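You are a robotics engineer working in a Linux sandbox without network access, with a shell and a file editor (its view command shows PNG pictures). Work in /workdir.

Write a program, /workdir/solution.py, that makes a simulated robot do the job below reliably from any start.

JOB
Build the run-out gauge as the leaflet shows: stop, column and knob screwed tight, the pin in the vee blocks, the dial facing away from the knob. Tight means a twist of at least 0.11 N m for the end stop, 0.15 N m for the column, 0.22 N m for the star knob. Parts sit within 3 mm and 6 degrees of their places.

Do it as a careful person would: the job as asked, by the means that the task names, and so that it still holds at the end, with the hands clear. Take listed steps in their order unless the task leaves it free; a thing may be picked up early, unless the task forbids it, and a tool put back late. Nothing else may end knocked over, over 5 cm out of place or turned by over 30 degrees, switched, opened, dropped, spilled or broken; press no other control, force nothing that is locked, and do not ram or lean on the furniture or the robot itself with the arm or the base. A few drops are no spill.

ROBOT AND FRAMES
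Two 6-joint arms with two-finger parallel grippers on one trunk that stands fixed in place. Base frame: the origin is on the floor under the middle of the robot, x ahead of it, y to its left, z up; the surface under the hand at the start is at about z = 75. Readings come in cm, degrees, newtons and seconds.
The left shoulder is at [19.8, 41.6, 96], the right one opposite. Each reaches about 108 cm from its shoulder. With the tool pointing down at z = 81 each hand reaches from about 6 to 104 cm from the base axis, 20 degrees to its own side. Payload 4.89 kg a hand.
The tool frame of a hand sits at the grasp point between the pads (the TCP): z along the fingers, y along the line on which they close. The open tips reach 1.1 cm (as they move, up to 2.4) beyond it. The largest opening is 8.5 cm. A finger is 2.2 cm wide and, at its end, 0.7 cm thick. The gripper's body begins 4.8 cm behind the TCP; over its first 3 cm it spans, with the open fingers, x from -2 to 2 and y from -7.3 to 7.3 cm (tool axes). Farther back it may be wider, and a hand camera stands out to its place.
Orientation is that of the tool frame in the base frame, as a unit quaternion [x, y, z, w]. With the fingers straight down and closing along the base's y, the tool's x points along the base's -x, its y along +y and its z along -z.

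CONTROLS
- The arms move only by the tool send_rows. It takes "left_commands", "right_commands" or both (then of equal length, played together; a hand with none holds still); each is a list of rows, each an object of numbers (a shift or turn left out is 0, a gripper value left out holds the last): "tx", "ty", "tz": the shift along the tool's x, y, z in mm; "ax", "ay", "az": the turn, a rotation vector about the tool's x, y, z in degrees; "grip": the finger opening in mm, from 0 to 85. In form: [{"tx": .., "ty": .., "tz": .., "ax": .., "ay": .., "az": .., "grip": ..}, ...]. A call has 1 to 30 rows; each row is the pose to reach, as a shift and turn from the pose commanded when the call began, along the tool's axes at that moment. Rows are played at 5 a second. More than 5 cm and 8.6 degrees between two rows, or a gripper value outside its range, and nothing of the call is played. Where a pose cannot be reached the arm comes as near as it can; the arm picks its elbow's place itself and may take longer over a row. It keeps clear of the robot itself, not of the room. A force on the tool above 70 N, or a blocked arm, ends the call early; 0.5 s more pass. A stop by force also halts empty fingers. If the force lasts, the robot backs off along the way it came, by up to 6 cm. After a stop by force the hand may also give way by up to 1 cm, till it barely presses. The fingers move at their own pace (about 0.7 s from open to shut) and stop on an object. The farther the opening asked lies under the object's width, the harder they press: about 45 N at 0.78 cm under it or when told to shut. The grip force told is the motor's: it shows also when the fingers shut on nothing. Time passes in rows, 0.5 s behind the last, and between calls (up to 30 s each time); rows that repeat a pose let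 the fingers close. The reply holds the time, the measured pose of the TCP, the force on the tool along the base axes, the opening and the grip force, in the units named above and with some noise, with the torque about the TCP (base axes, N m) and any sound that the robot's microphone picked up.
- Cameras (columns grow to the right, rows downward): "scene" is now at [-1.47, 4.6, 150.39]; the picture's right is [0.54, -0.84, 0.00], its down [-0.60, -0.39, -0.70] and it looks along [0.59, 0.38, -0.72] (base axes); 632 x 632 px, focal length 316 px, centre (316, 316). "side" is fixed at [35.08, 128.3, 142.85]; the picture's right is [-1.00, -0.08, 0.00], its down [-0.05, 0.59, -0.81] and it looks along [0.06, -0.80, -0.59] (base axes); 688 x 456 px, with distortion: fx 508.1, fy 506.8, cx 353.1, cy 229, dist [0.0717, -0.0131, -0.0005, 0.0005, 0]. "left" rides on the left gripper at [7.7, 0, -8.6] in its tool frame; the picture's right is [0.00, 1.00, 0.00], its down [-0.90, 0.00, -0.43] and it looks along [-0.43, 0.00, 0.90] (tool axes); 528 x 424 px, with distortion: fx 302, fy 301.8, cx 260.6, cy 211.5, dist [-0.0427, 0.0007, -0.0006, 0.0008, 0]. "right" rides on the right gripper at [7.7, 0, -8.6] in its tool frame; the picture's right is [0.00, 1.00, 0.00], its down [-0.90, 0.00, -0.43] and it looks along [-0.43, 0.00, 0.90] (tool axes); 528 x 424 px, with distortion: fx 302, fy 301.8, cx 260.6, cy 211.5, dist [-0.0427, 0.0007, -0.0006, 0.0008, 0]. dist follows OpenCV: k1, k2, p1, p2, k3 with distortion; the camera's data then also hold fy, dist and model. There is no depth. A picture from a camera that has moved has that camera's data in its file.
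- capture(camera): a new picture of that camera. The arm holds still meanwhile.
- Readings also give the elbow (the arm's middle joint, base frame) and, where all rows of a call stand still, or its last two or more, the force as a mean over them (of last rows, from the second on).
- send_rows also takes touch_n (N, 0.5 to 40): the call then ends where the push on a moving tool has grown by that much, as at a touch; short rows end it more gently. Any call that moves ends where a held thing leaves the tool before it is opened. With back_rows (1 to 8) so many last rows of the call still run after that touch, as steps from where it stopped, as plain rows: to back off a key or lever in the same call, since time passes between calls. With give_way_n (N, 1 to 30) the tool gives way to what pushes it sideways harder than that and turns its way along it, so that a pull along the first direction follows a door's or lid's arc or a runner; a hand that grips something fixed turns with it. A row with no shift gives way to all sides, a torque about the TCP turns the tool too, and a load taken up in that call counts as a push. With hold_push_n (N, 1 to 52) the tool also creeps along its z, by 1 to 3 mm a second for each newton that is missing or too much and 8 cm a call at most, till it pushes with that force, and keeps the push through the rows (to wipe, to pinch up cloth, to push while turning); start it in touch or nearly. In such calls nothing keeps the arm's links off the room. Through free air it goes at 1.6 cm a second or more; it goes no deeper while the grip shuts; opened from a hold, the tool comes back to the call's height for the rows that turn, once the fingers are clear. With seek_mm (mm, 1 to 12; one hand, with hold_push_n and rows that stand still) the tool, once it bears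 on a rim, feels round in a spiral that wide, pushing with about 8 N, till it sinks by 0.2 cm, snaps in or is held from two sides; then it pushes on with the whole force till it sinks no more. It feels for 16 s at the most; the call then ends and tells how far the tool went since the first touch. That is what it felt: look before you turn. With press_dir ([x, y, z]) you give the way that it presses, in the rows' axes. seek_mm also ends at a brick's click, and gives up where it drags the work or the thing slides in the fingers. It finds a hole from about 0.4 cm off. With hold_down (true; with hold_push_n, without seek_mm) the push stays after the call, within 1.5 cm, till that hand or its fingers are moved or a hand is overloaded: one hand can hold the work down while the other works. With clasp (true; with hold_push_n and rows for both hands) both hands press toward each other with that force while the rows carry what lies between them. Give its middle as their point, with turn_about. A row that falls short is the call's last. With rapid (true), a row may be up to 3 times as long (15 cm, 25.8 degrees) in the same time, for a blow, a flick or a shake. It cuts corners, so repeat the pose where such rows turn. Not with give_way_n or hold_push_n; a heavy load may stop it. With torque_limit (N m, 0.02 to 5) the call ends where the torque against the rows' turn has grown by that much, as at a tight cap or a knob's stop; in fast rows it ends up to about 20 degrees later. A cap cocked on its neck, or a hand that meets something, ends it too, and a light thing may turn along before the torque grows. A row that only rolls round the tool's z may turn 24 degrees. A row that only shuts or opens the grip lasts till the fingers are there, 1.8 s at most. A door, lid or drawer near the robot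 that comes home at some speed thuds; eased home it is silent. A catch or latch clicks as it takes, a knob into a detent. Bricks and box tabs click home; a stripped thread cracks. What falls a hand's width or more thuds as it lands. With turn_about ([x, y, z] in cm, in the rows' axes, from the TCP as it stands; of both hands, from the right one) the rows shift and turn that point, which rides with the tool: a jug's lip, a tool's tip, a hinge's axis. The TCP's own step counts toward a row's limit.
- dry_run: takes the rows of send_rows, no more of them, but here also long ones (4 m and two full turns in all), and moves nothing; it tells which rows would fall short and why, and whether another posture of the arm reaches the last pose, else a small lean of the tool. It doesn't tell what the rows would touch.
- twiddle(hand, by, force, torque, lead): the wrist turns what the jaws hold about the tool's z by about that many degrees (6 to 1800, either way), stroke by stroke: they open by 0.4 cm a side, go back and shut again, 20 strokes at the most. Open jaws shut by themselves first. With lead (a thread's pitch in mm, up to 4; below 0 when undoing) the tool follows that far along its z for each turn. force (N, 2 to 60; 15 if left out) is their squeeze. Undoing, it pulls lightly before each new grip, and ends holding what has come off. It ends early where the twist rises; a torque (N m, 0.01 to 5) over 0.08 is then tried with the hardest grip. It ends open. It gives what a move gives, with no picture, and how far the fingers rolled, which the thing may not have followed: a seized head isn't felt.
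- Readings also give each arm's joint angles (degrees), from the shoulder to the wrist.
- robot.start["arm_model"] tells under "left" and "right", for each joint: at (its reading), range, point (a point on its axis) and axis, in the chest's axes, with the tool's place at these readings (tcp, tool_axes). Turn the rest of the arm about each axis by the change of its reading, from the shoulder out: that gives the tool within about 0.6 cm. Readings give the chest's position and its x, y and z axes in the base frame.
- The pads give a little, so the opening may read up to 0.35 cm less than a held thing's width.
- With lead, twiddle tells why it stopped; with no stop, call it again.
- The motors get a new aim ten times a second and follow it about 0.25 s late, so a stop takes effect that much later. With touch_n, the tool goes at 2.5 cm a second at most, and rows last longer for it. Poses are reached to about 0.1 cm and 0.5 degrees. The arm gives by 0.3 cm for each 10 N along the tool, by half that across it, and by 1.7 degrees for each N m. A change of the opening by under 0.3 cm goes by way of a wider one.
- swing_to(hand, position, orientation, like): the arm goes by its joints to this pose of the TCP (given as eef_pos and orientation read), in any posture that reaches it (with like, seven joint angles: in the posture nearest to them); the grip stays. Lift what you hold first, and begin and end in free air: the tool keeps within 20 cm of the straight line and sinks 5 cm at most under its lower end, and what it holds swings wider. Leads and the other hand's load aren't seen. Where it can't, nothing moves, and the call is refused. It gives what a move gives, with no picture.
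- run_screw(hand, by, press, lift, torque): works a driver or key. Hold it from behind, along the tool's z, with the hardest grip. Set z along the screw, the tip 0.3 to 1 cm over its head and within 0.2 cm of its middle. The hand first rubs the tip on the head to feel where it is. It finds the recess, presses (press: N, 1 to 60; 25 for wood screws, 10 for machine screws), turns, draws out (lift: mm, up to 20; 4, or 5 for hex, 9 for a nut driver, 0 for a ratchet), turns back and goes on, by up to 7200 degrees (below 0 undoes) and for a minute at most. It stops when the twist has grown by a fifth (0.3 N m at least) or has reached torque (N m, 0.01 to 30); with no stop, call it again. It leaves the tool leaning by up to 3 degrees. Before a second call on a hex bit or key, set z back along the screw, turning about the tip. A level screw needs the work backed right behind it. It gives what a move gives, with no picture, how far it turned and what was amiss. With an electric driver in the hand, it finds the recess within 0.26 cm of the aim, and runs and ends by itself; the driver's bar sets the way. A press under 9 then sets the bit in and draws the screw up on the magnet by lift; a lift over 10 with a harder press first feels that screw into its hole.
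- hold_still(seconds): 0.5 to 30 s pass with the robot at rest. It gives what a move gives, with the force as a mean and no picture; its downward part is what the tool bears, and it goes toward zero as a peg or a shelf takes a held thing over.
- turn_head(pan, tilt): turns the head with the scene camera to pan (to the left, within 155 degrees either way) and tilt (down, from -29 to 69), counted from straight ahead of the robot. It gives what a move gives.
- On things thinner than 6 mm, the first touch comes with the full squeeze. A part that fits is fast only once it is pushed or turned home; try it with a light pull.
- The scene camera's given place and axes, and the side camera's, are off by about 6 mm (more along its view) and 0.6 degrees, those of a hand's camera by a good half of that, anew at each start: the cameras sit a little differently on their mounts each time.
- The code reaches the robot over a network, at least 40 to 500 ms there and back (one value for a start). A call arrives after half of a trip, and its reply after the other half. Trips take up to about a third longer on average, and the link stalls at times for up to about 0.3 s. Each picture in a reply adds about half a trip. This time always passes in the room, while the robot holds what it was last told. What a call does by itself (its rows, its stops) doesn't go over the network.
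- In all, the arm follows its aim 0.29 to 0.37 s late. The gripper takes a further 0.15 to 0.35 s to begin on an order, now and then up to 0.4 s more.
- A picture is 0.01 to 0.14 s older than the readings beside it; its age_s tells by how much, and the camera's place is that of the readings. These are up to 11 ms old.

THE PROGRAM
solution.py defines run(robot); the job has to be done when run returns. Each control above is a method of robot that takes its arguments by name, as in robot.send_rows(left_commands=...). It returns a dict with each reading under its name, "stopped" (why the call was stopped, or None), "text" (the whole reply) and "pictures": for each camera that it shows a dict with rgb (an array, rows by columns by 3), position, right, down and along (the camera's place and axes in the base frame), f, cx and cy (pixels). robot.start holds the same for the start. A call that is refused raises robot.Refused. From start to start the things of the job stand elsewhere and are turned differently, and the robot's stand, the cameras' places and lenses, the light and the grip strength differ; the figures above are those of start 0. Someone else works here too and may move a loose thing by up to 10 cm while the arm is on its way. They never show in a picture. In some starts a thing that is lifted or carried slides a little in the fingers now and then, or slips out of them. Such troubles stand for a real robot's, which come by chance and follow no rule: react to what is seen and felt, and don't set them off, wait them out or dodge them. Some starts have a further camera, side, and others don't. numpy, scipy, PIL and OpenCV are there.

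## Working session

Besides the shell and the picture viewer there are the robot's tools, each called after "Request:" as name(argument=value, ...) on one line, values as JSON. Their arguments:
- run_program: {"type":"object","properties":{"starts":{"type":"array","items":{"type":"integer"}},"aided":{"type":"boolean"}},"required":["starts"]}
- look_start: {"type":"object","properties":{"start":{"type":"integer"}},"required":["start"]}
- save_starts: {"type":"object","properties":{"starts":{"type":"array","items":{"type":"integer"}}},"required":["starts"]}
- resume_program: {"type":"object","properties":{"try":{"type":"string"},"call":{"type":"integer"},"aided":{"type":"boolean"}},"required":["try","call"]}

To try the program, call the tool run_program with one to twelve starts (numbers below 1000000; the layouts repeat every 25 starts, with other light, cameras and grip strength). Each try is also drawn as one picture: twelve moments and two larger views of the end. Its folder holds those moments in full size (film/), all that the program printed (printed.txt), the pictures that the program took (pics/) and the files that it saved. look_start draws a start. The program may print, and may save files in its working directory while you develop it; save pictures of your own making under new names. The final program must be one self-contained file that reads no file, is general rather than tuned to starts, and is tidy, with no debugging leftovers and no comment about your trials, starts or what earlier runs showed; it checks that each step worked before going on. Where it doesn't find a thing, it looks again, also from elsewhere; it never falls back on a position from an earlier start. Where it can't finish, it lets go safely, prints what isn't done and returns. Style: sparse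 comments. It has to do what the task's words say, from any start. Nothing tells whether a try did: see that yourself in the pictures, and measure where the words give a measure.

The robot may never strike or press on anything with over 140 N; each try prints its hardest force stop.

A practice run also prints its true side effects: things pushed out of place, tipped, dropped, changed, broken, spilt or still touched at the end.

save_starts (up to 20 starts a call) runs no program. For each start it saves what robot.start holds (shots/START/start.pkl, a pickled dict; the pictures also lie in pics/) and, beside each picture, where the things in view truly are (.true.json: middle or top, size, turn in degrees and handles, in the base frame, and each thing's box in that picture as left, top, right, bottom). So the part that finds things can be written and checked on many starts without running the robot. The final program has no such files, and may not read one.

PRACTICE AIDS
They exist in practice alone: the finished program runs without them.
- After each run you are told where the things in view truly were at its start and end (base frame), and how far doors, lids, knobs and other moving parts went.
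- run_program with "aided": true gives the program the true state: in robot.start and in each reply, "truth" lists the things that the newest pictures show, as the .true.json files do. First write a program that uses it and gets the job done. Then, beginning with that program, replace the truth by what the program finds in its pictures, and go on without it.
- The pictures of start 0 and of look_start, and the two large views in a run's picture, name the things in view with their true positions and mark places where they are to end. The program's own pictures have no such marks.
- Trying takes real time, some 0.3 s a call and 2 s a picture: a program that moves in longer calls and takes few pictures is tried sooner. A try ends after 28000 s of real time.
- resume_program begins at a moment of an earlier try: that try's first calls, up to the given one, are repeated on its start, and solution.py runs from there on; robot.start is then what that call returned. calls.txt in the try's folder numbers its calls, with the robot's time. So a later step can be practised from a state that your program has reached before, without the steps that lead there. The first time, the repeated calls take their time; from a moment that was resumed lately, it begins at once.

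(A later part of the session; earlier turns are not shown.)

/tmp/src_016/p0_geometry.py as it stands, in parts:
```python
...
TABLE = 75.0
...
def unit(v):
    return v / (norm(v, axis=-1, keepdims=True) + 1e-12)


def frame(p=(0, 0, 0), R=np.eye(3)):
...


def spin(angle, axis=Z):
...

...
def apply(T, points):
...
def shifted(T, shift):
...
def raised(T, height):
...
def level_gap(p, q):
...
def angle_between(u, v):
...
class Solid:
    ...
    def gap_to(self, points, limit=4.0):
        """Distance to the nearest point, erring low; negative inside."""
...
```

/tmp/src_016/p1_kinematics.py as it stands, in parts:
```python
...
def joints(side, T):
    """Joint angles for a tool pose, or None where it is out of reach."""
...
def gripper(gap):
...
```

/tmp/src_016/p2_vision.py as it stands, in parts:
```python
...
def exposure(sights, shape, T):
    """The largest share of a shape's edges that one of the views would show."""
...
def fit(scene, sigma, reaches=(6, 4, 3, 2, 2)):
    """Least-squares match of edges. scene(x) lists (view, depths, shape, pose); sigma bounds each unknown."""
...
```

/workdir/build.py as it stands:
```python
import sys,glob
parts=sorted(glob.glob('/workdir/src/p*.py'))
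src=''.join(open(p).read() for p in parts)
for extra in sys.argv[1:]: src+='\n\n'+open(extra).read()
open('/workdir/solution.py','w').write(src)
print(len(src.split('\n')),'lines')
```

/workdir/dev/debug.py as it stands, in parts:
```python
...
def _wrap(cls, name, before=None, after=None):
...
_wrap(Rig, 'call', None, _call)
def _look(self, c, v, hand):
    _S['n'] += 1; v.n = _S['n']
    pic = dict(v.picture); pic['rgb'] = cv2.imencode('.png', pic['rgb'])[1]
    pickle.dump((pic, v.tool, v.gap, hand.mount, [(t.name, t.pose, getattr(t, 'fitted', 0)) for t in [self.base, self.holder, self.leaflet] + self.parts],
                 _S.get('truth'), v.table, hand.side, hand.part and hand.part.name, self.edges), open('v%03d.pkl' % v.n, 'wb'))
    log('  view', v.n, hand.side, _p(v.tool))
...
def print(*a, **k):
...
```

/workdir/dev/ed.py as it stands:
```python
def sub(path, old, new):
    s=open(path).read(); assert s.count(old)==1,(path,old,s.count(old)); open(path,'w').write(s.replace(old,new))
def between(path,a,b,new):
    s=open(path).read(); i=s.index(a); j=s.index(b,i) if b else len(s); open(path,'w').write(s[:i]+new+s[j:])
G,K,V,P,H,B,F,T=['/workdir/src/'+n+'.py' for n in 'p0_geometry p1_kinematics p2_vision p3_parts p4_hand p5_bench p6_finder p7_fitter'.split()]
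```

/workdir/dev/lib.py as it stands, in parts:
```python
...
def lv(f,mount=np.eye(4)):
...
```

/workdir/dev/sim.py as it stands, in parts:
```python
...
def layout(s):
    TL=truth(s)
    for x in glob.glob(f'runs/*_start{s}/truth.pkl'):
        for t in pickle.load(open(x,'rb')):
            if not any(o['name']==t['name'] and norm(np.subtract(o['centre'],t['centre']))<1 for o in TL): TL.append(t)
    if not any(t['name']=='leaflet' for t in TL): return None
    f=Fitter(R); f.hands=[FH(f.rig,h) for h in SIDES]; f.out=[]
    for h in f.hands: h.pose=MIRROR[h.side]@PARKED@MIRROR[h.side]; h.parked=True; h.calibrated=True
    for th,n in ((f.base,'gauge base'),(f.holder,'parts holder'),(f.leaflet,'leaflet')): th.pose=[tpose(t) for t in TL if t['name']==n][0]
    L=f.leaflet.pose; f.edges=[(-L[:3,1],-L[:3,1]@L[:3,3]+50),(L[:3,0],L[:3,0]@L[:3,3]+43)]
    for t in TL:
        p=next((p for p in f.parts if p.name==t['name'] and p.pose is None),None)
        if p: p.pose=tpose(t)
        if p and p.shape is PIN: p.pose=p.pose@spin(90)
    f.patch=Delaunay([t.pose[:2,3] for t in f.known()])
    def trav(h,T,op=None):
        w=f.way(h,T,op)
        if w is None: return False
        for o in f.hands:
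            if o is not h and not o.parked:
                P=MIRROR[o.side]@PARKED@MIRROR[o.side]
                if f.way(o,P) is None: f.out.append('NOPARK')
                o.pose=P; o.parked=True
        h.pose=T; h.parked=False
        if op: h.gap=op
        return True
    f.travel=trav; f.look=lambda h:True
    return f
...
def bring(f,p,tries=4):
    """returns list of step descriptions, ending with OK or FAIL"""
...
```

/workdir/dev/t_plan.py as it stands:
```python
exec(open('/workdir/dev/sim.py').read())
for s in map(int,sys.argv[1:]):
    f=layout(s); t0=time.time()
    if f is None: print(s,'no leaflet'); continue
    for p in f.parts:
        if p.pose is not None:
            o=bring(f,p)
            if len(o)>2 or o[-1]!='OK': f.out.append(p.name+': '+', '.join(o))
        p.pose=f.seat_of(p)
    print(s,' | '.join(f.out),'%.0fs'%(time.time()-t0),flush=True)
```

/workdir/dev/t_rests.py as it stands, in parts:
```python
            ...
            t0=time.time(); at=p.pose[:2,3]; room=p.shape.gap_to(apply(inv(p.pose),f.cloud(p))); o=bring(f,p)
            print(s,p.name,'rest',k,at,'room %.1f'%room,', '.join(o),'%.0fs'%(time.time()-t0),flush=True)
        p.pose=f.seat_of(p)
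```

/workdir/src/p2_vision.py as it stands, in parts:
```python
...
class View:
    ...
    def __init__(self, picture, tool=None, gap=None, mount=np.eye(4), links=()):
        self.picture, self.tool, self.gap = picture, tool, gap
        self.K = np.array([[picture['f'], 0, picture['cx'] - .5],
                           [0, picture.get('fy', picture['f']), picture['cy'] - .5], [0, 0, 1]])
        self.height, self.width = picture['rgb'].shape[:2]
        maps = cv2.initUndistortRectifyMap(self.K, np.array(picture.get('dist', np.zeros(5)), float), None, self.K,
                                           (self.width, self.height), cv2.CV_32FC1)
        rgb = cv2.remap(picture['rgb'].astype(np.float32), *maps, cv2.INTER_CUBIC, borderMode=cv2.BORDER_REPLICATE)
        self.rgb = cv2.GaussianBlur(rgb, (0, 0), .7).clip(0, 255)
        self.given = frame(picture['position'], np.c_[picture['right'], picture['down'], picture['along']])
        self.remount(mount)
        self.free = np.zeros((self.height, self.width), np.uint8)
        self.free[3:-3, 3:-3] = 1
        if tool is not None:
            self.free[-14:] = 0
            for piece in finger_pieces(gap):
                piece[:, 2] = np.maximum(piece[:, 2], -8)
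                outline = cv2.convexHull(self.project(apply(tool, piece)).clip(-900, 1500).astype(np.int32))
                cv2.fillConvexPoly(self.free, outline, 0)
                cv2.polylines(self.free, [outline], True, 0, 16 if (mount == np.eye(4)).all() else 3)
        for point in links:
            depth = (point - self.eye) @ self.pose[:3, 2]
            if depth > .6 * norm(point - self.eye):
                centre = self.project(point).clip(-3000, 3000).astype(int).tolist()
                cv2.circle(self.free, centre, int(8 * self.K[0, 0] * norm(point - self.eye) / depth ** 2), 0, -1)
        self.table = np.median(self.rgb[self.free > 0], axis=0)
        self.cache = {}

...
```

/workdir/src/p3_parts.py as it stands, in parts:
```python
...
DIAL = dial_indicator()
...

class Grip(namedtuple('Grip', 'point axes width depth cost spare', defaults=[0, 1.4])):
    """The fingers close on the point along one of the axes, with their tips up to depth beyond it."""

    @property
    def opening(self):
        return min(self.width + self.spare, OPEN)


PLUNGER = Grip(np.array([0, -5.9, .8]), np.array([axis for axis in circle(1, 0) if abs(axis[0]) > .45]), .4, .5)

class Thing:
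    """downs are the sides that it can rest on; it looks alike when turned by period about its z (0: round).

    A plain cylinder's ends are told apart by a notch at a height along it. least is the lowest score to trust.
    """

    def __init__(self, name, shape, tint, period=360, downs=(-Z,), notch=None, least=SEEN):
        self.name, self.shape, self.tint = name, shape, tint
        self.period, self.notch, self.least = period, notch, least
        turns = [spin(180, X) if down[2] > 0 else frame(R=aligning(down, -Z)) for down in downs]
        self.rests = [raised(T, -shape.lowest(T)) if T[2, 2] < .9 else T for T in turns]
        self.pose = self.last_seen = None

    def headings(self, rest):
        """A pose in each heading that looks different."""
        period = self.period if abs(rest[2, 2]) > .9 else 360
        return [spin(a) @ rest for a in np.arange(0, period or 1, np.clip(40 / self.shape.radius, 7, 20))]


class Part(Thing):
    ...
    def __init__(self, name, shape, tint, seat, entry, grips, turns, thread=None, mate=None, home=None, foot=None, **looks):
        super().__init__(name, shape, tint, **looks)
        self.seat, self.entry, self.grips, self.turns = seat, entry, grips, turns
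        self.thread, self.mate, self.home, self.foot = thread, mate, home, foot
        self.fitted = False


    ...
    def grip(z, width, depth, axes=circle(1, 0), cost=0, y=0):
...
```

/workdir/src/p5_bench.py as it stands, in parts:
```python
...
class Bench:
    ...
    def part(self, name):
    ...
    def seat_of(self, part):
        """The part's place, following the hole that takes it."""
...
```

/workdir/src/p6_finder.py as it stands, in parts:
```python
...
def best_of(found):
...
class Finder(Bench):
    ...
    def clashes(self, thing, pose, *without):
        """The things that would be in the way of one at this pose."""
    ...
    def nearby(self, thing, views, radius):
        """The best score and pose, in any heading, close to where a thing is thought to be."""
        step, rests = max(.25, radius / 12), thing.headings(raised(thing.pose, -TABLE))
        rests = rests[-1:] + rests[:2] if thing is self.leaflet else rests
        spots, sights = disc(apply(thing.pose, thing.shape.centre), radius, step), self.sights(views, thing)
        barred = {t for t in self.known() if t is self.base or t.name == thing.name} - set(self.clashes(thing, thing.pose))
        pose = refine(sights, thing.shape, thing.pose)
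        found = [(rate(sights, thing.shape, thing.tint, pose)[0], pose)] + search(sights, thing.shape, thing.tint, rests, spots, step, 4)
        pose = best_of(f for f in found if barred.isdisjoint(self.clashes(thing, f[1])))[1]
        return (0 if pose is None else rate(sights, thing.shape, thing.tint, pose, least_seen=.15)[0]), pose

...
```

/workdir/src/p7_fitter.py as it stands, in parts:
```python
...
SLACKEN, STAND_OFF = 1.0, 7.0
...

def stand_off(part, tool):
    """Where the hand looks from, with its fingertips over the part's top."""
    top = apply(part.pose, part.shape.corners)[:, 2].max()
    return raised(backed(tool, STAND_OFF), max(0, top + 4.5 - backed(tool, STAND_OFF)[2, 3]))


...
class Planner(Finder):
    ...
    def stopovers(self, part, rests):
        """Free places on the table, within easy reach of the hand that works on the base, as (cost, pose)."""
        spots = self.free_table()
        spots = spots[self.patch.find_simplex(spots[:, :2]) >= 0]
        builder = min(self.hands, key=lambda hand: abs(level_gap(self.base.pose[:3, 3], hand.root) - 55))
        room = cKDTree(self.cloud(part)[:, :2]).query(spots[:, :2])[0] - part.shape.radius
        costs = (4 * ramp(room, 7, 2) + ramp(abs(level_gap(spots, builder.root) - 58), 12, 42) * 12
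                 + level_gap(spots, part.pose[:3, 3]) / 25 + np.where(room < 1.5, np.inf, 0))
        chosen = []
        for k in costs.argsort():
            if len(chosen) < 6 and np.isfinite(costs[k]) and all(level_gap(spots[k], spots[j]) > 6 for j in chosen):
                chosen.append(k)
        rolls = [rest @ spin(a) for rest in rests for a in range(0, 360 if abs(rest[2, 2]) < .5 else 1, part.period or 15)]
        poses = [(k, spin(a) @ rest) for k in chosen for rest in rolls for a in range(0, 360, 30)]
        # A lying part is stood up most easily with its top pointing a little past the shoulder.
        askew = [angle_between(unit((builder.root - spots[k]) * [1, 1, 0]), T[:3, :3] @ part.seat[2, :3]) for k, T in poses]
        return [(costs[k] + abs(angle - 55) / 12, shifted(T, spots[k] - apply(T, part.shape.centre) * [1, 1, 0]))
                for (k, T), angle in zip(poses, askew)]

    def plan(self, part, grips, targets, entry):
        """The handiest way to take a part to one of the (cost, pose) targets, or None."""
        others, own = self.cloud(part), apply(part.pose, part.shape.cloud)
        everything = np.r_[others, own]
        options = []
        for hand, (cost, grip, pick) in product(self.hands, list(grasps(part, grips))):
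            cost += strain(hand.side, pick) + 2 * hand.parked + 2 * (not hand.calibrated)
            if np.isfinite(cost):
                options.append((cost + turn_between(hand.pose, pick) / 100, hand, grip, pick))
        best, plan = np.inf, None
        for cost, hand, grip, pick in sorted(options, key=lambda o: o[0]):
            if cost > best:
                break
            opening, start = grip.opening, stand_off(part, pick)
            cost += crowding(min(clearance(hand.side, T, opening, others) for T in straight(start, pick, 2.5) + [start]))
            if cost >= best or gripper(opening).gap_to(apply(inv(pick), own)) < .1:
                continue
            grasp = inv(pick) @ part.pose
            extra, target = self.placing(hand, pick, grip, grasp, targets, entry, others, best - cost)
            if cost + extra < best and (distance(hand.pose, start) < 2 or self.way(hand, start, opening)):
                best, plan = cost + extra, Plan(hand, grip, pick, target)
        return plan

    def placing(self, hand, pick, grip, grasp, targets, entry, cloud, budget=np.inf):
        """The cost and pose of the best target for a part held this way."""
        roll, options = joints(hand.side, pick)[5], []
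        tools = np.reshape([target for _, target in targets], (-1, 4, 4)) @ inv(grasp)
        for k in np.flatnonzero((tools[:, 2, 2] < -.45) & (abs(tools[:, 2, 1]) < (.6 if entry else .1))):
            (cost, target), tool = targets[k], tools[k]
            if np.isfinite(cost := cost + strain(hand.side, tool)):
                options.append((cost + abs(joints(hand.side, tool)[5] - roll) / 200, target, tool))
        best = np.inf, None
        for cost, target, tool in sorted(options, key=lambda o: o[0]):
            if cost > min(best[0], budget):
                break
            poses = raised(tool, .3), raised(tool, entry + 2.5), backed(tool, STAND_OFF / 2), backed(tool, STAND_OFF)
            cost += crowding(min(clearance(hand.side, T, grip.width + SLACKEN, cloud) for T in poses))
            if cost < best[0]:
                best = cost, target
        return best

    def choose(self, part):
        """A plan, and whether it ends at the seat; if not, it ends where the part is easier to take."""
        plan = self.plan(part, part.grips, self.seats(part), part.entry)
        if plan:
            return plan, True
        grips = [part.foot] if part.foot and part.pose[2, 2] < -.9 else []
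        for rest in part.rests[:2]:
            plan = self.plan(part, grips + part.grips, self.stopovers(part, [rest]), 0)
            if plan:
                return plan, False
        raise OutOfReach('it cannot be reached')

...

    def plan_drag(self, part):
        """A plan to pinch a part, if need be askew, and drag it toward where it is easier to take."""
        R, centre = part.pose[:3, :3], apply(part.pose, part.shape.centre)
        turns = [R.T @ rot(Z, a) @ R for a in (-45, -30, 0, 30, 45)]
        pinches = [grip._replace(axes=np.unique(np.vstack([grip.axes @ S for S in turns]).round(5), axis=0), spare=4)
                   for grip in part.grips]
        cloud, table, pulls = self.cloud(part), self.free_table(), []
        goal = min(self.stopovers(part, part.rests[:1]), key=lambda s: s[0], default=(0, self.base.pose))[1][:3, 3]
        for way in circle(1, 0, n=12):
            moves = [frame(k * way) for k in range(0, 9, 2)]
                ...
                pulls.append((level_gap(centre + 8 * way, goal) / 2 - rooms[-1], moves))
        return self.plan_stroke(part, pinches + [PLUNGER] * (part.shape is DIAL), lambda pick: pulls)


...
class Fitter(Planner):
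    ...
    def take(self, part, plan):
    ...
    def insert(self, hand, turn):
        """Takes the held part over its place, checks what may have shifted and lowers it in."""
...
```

```bash
cd /workdir && python3 - <<'EOF'
import sys; sys.path.insert(0,'dev')
from ed import *
between(T,"        roll, options = joints(hand.side, pick)[5], []","            (cost, target), tool",'''        roll, options = joints(hand.side, pick)[5], []
        # A part that lies upside down is let go on its side from a little higher up, or the fingers would not fit.
        play = .7 if (pick @ grasp)[2, 2] < -.9 and not entry else .3
        tools = np.reshape([target for _, target in targets], (-1, 4, 4)) @ inv(grasp)
        lowest = (tools[:, 2, :3] @ gripper(grip.width + SLACKEN).corners.T + tools[:, 2, 3:]).min(1, initial=np.inf)
        for k in np.flatnonzero((tools[:, 2, 2] < -.45) & (abs(tools[:, 2, 1]) < (.6 if entry else .1)) & (lowest + play > TABLE)):
''')
sub(T,"poses = raised(tool, .3), raised(tool, entry + 2.5)","poses = raised(tool, play), raised(tool, entry + 2.5)")
EOF
(timeout 560 python3 dev/t_rests.py 0 9 2 > /tmp/tr0.txt 2>&1) & timeout 560 python3 dev/t_rests.py 3 17 5 > /tmp/tr1.txt 2>&1; wait; cat /tmp/tr0.txt /tmp/tr1.txt | cut -c1-130 | awk -F, 'NF>2 || !/OK/'; cat /tmp/tr0.txt /tmp/tr1.txt | wc -l
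```

```text
0 end stop rest 1 [30.55 41.6 ] room 4.0 r g0 0>0 rest1, r g0 30>60, OK 16s
0 end stop rest 2 [56.48 67.71] room 4.0 l g0 45>45 rest0, l g0 45>45, OK 39s
0 vee block rest 1 [29.18 59.66] room 4.0 l g0 15>15 rest1, l g0 45>45, OK 4s
0 star knob rest 1 [29.59 42.63] room 4.0 r g0 0>0 rest1, r g0 30>60, OK 11s
0 star knob rest 2 [40.34 35.25] room 4.0 r g0 45>45 rest1, r g0 30>60, OK 50s
0 stem bush rest 2 [28.66 44.67] room 4.0 r g0 45>45 rest0, l g0 45>45, OK 37s
0 dial indicator rest 1 [41.44 38.22] room 1.2 l g0 0>0 rest1, l g0 30>60, OK 20s
9 end stop rest 1 [ 69.99 -21.68] room 0.5 FAIL 2s
9 end stop rest 2 [55.7 -8.8] room 4.0 l g0 45>45 rest0, l g0 45>45, OK 95s
9 guide rod rest 1 [84.42 -6.13] room 1.8 l g1 15>15 rest1, l g0 30>60, OK 15s
9 vee block rest 1 [74.46 14.11] room 0.5 drag l0, l g0 30>60, OK 8s
9 star knob rest 2 [57.25 -7.54] room 4.0 l g1 45>45 rest0, l g0 45>45, OK 43s
9 stem bush rest 1 [ 80.87 -12.87] room 0.7 FAIL 3s
9 stem bush rest 2 [60.92  7.  ] room 2.3 l g1 45>45 rest0, l g0 60>30, OK 46s
9 dial indicator rest 1 [91.23  4.53] room 4.0 l g0 15>15 rest1, l g0 45>45, OK 6s
2 end stop rest 2 [58.88 -8.47] room 3.2 l g1 45>45 rest1, l g0 45>45, OK 35s
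2 column rest 1 [94.28 14.22] room 1.4 drag l30, l g1 0>0 rest1, l g1 45>45, OK 3s
2 thin spacer rest 1 [69.37 21.53] room 0.5 l g0 15>15 rest1, l g0 45>45, OK 3s
2 star knob rest 1 [88.88  9.34] room 1.7 l g0 0>0 rest1, l g0 45>45, OK 2s
2 star knob rest 2 [84.21 -1.9 ] room 1.0 l g1 45>45 rest0, l g0 45>45, OK 24s
2 stem bush rest 2 [ 67.57 -11.54] room 4.0 l g1 45>45 rest0, l g0 60>30, OK 39s
3 end stop rest 2 [56.41 -5.87] room 1.9 l g1 45>45 rest0, l g0 30>60, OK 57s
3 vee block rest 1 [90.75 14.34] room 2.4 l g0 15>15 rest1, l g0 45>45, OK 5s
3 vee block rest 1 [90.45 -6.92] room 2.2 r g0 15>15 rest1, r g0 45>45, OK 10s
3 star knob rest 1 [62.5 -0.6] room 1.6 drag l0, l g0 30>60, OK 9s
3 star knob rest 2 [ 81.16 -18.74] room 4.0 l g1 45>45 rest0, l g0 30>60, OK 40s
3 stem bush rest 1 [93.13  9.5 ] room 4.0 l g0 15>15 rest1, l g0 45>45, OK 5s
3 stem bush rest 2 [81.91 20.95] room 4.0 l g0 45>45 rest0, r g0 60>30, OK 42s
17 end stop rest 2 [62.4  -8.68] room 4.0 l g1 45>45 rest1, l g0 0>0 rest1, l g0 0>0 rest1, l g0 0>0 rest1, LOOP 54s
17 vee block rest 1 [88.94 18.8 ] room 2.0 l g0 0>0 rest1, l g0 45>45, OK 3s
17 star knob rest 2 [94.63 13.09] room 4.0 l g1 45>45 rest1, l g0 45>45, OK 17s
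17 stem bush rest 2 [92.71 17.12] room 4.0 l g1 45>45 rest0, l g0 45>45, OK 26s
65
```

```bash
cd /workdir && python3 - <<'EOF'
import sys; sys.path.insert(0,'dev')
from ed import *
between(P,"class Grip(","class Thing:",'''class Grip(namedtuple('Grip', 'point axes width depth cost', defaults=[0])):
    """The fingers close on the point along one of the axes, with their tips up to depth beyond it."""

    @property
    def opening(self):
        return self.width + 1.4


''')
sub(P,"        self.fitted = False\n","        self.fitted, self.dead_ends = False, []\n")
sub(T,'''def stand_off(part, tool):''','''def pinches(part):
    """Grips across any stretch of a part as it lies, good enough to drag it."""
    for turn in range(0, 180, 15):
        to_part = inv(part.pose) @ spin(turn)
        cloud = apply(inv(to_part), part.shape.cloud)
        low, high = cloud[:, 0].min() + .6, cloud[:, 0].max() - .6
        for x in np.linspace(low, high, int(abs(high - low) / 3) + 2):
            stretch = cloud[abs(cloud[:, 0] - x) < 1.1]
            _, y, z = (stretch.min(0) + stretch.max(0)) / 2
            if np.ptp(stretch[:, 1]) < 7:
                yield Grip(apply(to_part, [x, y, z]), np.outer([1, -1], to_part[:3, 1]), np.ptp(stretch[:, 1]), .6)


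def stand_off(part, tool):''')
between(T,"    def plan_drag(self","        cloud, table, pulls",'''    def plan_drag(self, part):
        """A plan to pinch a part and drag it toward where it is easier to take."""
        centre = apply(part.pose, part.shape.centre)
''')
sub(T,"pinches + [PLUNGER] * (part.shape is DIAL)","pinches(part)")
between(T,"        poses = [(k, spin(a) @ rest) for k in chosen","    def plan(self",'''        up, options = part.seat[2, :3], []
        for k, T in product(chosen, [spin(a) @ rest for rest in rolls for a in range(0, 360, 30)]):
            # A lying part is stood up most easily with its top pointing a little past the shoulder.
            askew = abs(angle_between(unit((builder.root - spots[k]) * [1, 1, 0]), T[:3, :3] @ up) - 55)
            tried = any(level_gap(P[:3, 3], spots[k]) < 9 and (P[:3, :3] @ up) @ (T[:3, :3] @ up) > .8 for P in part.dead_ends)
            options.append((costs[k] + askew / 12 + 8 * tried, shifted(T, spots[k] - apply(T, part.shape.centre) * [1, 1, 0])))
        return options

''')
sub(T,"""        grips = [part.foot] if""","""        part.dead_ends.append(part.pose)
        grips = [part.foot] if""")
EOF
cat >> dev/sim.py <<'EOF'
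def from_run(d):
    v=lv(sorted(glob.glob(d+'/v*.pkl'))[17]); return v
EOF
sed -i "s/    if not any(t\['name'\]=='leaflet' for t in TL): return None/    if not any(t['name']=='leaflet' for t in TL) and glob.glob(f'runs\/01[5-9]_start{s}\/v001.pkl'):\n        for x in sorted(glob.glob(f'runs\/01[5-9]_start{s}\/v0*.pkl'))[:16]:\n            for t in pickle.load(open(x,'rb'))[5] or []:\n                if not any(o['name']==t['name'] and norm(np.subtract(o['centre'],t['centre']))<1 for o in TL): TL.append(t)\n    if not any(t['name']=='leaflet' for t in TL): return None/" dev/sim.py
cat > /tmp/t1.py <<'EOF'
exec(open('/workdir/dev/sim.py').read())
for s,name,k,xy in ((9,'end stop',1,(69.99,-21.68)),(9,'stem bush',1,(80.87,-12.87)),(17,'end stop',2,(62.4,-8.68))):
    for a in (0,45,90,135):
        f=layout(s); p=f.part(name)
        for q in f.parts[:f.parts.index(p)]: q.pose=f.seat_of(q)
        p.pose=frame([*xy,75])@spin(a)@p.rests[k]; room=p.shape.gap_to(apply(inv(p.pose),f.cloud(p))); t0=time.time()
        if room>.1: print(s,name,a,'room %.1f'%room,bring(f,p),'%.0fs'%(time.time()-t0),flush=True)
        if k==2: break
EOF
(timeout 560 python3 /tmp/t1.py > /tmp/tr0.txt 2>&1) & timeout 560 python3 dev/t_plan.py 21 8 $(seq 0 7) $(seq 9 20) 22 23 24 > /tmp/tr1.txt 2>&1; wait; cat /tmp/tr0.txt /tmp/tr1.txt
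```

```text
9 end stop 0 room 1.0 ['drag r0', 'r g0 0>0 rest1', 'r g0 45>45', 'OK'] 23s
9 end stop 45 room 0.4 ['drag r0', 'r g0 45>45', 'OK'] 22s
9 stem bush 0 room 1.2 ['r g0 30>60 rest0', 'r g0 0>0', 'OK'] 14s
9 stem bush 45 room 0.5 ['drag r0', 'r g0 15>15 rest1', 'r g0 45>45', 'OK'] 33s
17 end stop 0 room 4.0 ['r g0 45>45 rest1', 'r g0 0>0 rest1', 'r g0 45>45', 'OK'] 73s
21 gauge arm: drag r30, l g3 45>45 rest0, l g1 0>0, OK 49s
8 dial indicator: drag l30, l g0 15>15 rest0, l g0 45>45, OK 50s
0  25s
1  31s
2  18s
3 gauge arm: l g3 30>30 rest0, l g0 0>0, OK 29s
4 no leaflet
5  20s
6  15s
7  22s
9  12s
10 no leaflet
11 dial indicator: r g0 0>0 rest0, r g0 45>45, OK 29s
12 no leaflet
13  18s
14 no leaflet
15  23s
16 no leaflet
17  22s
18 dial indicator: r g0 0>0 rest0, r g0 45>45, OK 44s
19  36s
20  15s
22 no leaflet
23  17s
24 vee block: l g0 0>0 rest0, r g0 0>0, OK | vee block: l g0 30>30 rest0, r g1 0>0, OK 30s
```

```bash
cd /workdir && python3 - <<'EOF'
import sys; sys.path.insert(0,'dev')
from ed import *
sub(V,"        self.picture, self.tool, self.gap = picture, tool, gap\n","        self.tool = tool\n")
D='/workdir/dev/debug.py'
sub(D,"def _look(self, c, v, hand):","_wrap(View, '__init__', lambda s, picture, tool=None, gap=None, *a: _S.update(picture=picture, gap=gap))\ndef _look(self, c, v, hand):")
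sub(D,"pic = dict(v.picture)","pic = dict(_S['picture'])")
sub(D,"v.tool, v.gap, hand.mount","v.tool, _S['gap'], hand.mount")
EOF
grep -n "\.picture\b\|view\.gap" src/*.py dev/*.py | grep -v "rig.picture" ; python3 build.py dev/debug.py && python3 -c "import solution" && rm -f log.txt; cat dev/t_near.sh; bash dev/t_near.sh 2>&1 | tail -20
```

```text
dev/collect1.py:5:    def save(name,v): pickle.dump((v.picture,v.tool,v.gap),open(name+'.pkl','wb'))
dev/collect2.py:4:    def save(name,v): pickle.dump((v.picture,v.tool,v.gap),open(name+'.pkl','wb'))
1992 lines
export OMP_NUM_THREADS=1; cd /workdir; python3 dev/t_near.py 0 & python3 dev/t_near.py 1; wait
python3 - <<'P'
import pickle,numpy as np
R=sum([pickle.load(open(f'/tmp/near{k}.pkl','rb')) for k in (0,1)],[])
for n in sorted({r[2] for r in R}):
    A=np.array([r[3:] for r in R if r[2]==n]); print('%-15s n%3d score min %.2f med %.2f | err med %.2f max %.2f | yaw med %.1f max %.1f'%(n,len(A),A[:,0].min(),np.median(A[:,0]),np.median(A[:,1]),A[:,1].max(),np.median(A[:,2]),A[:,2].max()))
for r in R:
    if r[4]>.28 or r[5]>8 or r[3]<.25: print(r[:3],np.round(r[3:],2))
P
column          n 17 score min 0.48 med 0.57 | err med 0.07 max 0.13 | yaw med 0.4 max 1.4
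dial indicator  n  9 score min 0.45 med 0.51 | err med 0.10 max 2.97 | yaw med 0.3 max 129.8
end stop        n 33 score min 0.56 med 0.73 | err med 0.07 max 0.19 | yaw med 0.0 max 0.0
gauge arm       n 12 score min 0.71 med 0.79 | err med 0.08 max 0.15 | yaw med 0.2 max 0.6
guide rod       n 14 score min 0.44 med 0.56 | err med 0.08 max 0.16 | yaw med 0.0 max 0.0
setting pin     n  9 score min 0.49 med 0.52 | err med 0.08 max 0.17 | yaw med 0.0 max 0.0
star knob       n  8 score min 0.56 med 0.58 | err med 0.08 max 0.11 | yaw med 0.2 max 0.8
stem bush       n  8 score min 0.67 med 0.71 | err med 0.07 max 0.13 | yaw med 0.0 max 0.0
thick spacer    n  9 score min 0.76 med 0.78 | err med 0.07 max 0.12 | yaw med 0.0 max 0.0
thin spacer     n  9 score min 0.74 med 0.78 | err med 0.04 max 0.14 | yaw med 0.0 max 0.0
vee block       n 18 score min 0.55 med 0.60 | err med 0.05 max 0.19 | yaw med 0.3 max 0.9
washer          n  8 score min 0.58 med 0.60 | err med 0.09 max 0.18 | yaw med 0.0 max 0.0
('014_start4', 82, 'dial indicator') [  0.52   2.97 129.77]
```

```bash
cd /workdir && cat dev/t_near.py | head -30; grep -n "view 82 " -A3 runs/014_start4/log.txt | cut -c1-250
```

```text
# replays every logged nearby()/confirm() on a single view against the truth
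exec(open('/workdir/dev/lib.py').read())
import re,collections
k,nk=int(sys.argv[1]),2; res=[]
dirs=[d for d in sorted(glob.glob('runs/01[345]_start*'))+sorted(glob.glob('runs/01[7-9]_start*'))]
for d in dirs[k::nk]:
    n=None
    for l in open(d+'/log.txt'):
        m=re.search(r'  view (\d+)',l)
        if m: n=int(m[1]); continue
        m=re.search(r'nearby (.*) r 1.2 score .* -> \((\S+) (\S+) (\S+) .*TRUE c\[(\S+), (\S+), (\S+)\].* y(\S+) t(\S+) ',l)
        if not m: continue
        v=lv(d+'/v%03d.pkl'%n); f=bench_at(v); c=np.array([float(m[i]) for i in (5,6,7)])
        P=[p for p in f.parts if p.name==m[1] and p.pose is not None and not p.fitted]
        if not P: continue
        p=min(P,key=lambda p:level_gap(p.pose[:3,3],c))
        if level_gap(apply(p.pose,p.shape.centre),c)>2 or p.pose[2,3]>81: continue
        sc,T=f.nearby(p,[v],1.2)
        if T is None: res.append((d[5:],n,p.name,0,9,0)); continue
        cen=apply(T,[0,-1.65,.8] if p.shape is DIAL else p.shape.centre)
        per={'vee block':180,'gauge arm':360,'dial indicator':360,'column':60,'star knob':60}.get(p.name)
        res.append((d[5:],n,p.name,sc,level_gap(cen,c),abs(wrap(yaw(T)-float(m[8]),per)) if per and abs(T[2,2])>.9 else 0))
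pickle.dump(res,open(f'/tmp/near{k}.pkl','wb'))
350: 446   1562   view 82 left (30.90 29.84 81.06 y86.7 t120.0)
351- 446   1562   nearby dial indicator r 1.2 score 0.61 0.61 (31.30 36.98 75.00 y176.6 t0.0) -> (31.28 36.92 75.00 y179.5 t0.0) TRUE c[32.6, 35.9, 75.8] z[75.0, 76.6] y50 t90 d[-1.3  2.7  0. ]
352- 446   1562   plan left grip 0 tilt 60 (31.27 35.76 77.19 y89.5 t120.0) seat (34.97 45.88 87.55 y-170.5 t90.0)
353- 448   1573     send_rows {'touch_n': 8} |  | pos [31.25, 35.24, 77.38] F [0.2, 0.2, 0.2] M [-0.02, 0.0, -0.01] gap 5.84
```

```bash
cd /workdir && grep -n "dial" runs/014_start4/log.txt | cut -c1-230 | head -20; python3 dev/show.py 014_start4 82 -z
```

```text
92: 109    272 FOUND dial indicator (28.07 17.66 75.00 y-57.8 t0.0)
321: 404   1426 ==== PART dial indicator (28.07 17.66 75.00 y-57.8 t0.0) seat (35.62 46.60 87.55 y-95.5 t90.0) cpu 374
324: 407   1439   nearby dial indicator r 1.2 score 0.38 0.38 (28.07 17.66 75.00 y-57.8 t0.0) -> (28.13 17.69 75.00 y-71.4 t0.0) TRUE c[29.7, 18.5, 75.8] z[75.0, 76.6] y118 t90 d[-3.16 -1.34  0.  ]
327: 413   1462   took dial indicator gap 4.33 F [-0.3  0.2  0.2] grip 35.7
336: 428   1504   nearby dial indicator r 0.5 score 0.00 0.00 (34.29 47.31 87.55 y39.5 t90.0) -> None 
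337: 428   1504 >>> With the dial indicator: it did not stay where it was put.
340: 434   1522   sweep dial indicator [77, 78] 0.00 None
341: 434   1522   over_seat dial indicator 0.03 (34.05 46.29 89.65 y113.8 t90.0)
342: 434   1522   inspect dial indicator [34.29 47.31 87.55] False (34.29 47.31 87.55 y39.5 t90.0)
344: 437   1530   sweep dial indicator [79] 0.47 (31.24 37.01 75.00 y-176.3 t0.0)
347: 443   1549   sweep dial indicator [80, 81] 0.57 (31.30 36.98 75.00 y176.6 t0.0)
348: 443   1549   inspect dial indicator [31.14 38.68 75.8 ] True (31.30 36.98 75.00 y176.6 t0.0)
351: 446   1562   nearby dial indicator r 1.2 score 0.61 0.61 (31.30 36.98 75.00 y176.6 t0.0) -> (31.28 36.92 75.00 y179.5 t0.0) TRUE c[32.6, 35.9, 75.8] z[75.0, 76.6] y50 t90 d[-1.3  2.7  0. ]
354: 454   1586   took dial indicator gap 4.30 F [-1.   1.1  4.6] grip 35.5
363: 469   1628   nearby dial indicator r 0.5 score 0.42 0.42 (34.97 45.91 87.55 y-170.5 t90.0) -> (34.71 46.23 87.55 y-171.8 t90.0) TRUE c[36.0, 46.6, 88.2] z[83.4, 93.1] y16 t135 d[-1.4   0.42 -2.33]
366: 472   1637   nearby dial indicator r 1.2 score 0.21 0.21 (34.71 46.23 87.55 y-171.8 t90.0) -> (34.97 47.72 87.55 y13.4 t90.0) TRUE c[36.0, 46.6, 88.2] z[83.4, 93.1] y16 t135 d[-0.84  0.34 -2.33]
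369: 479   1657   took dial indicator gap 1.58 F [-1.2 -0.2 -0.1] grip 35.8
378: 491   1688   nearby dial indicator r 0.5 score 0.19 0.19 (34.80 47.59 87.55 y9.5 t90.0) -> (34.66 47.59 87.55 y18.7 t90.0) TRUE c[35.7, 46.6, 88.2] z[83.4, 93.1] y16 t135 d[-0.79  0.23 -2.33]
380: 494   1696   nearby dial indicator r 1.2 score 0.25 0.25 (34.66 47.59 87.55 y18.7 t90.0) -> (34.82 47.32 87.55 y10.0 t90.0) TRUE c[35.7, 46.6, 88.2] z[83.4, 93.1] y16 t135 d[-0.74 -0.07 -2.33]
382: 498   1710   took dial indicator gap 1.59 F [0.2 0.2 0.8] grip 35.3
```

View /workdir/pics/show.png

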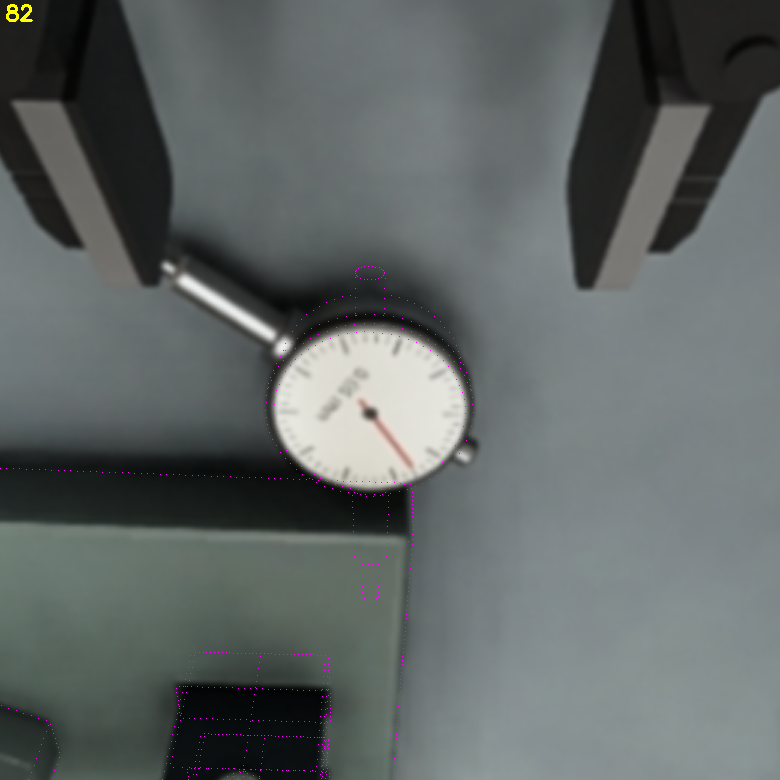

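```bash
cd /workdir && python3 - <<'EOF'
import sys; sys.path.insert(0,'dev')
from ed import *
sub(F,"""        pose = best_of(f for f in found if barred.isdisjoint(self.clashes(thing, f[1])))[1]
""","""        pose = best_of((score * (1 + exposure(sights, thing.shape, T)), T) for score, T in found
                       if barred.isdisjoint(self.clashes(thing, T)))[1]
""")
EOF
bash dev/t_near.sh 2>&1 | tail -14;  python3 build.py dev/debug.py && python3 -c "import solution" && rm -f log.txt
```

```text
column          n 17 score min 0.48 med 0.57 | err med 0.07 max 0.13 | yaw med 0.4 max 1.4
dial indicator  n  9 score min 0.45 med 0.51 | err med 0.08 max 0.13 | yaw med 0.3 max 1.7
end stop        n 33 score min 0.56 med 0.73 | err med 0.07 max 0.19 | yaw med 0.0 max 0.0
gauge arm       n 12 score min 0.71 med 0.79 | err med 0.08 max 0.15 | yaw med 0.2 max 0.6
guide rod       n 14 score min 0.44 med 0.56 | err med 0.08 max 0.16 | yaw med 0.0 max 0.0
setting pin     n  9 score min 0.49 med 0.52 | err med 0.08 max 0.17 | yaw med 0.0 max 0.0
star knob       n  8 score min 0.56 med 0.58 | err med 0.08 max 0.11 | yaw med 0.2 max 0.8
stem bush       n  8 score min 0.67 med 0.71 | err med 0.07 max 0.13 | yaw med 0.0 max 0.0
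thick spacer    n  9 score min 0.76 med 0.78 | err med 0.07 max 0.12 | yaw med 0.0 max 0.0
thin spacer     n  9 score min 0.74 med 0.78 | err med 0.04 max 0.14 | yaw med 0.0 max 0.0
vee block       n 18 score min 0.55 med 0.60 | err med 0.05 max 0.19 | yaw med 0.3 max 0.9
washer          n  8 score min 0.58 med 0.60 | err med 0.09 max 0.18 | yaw med 0.0 max 0.0
1993 lines
```

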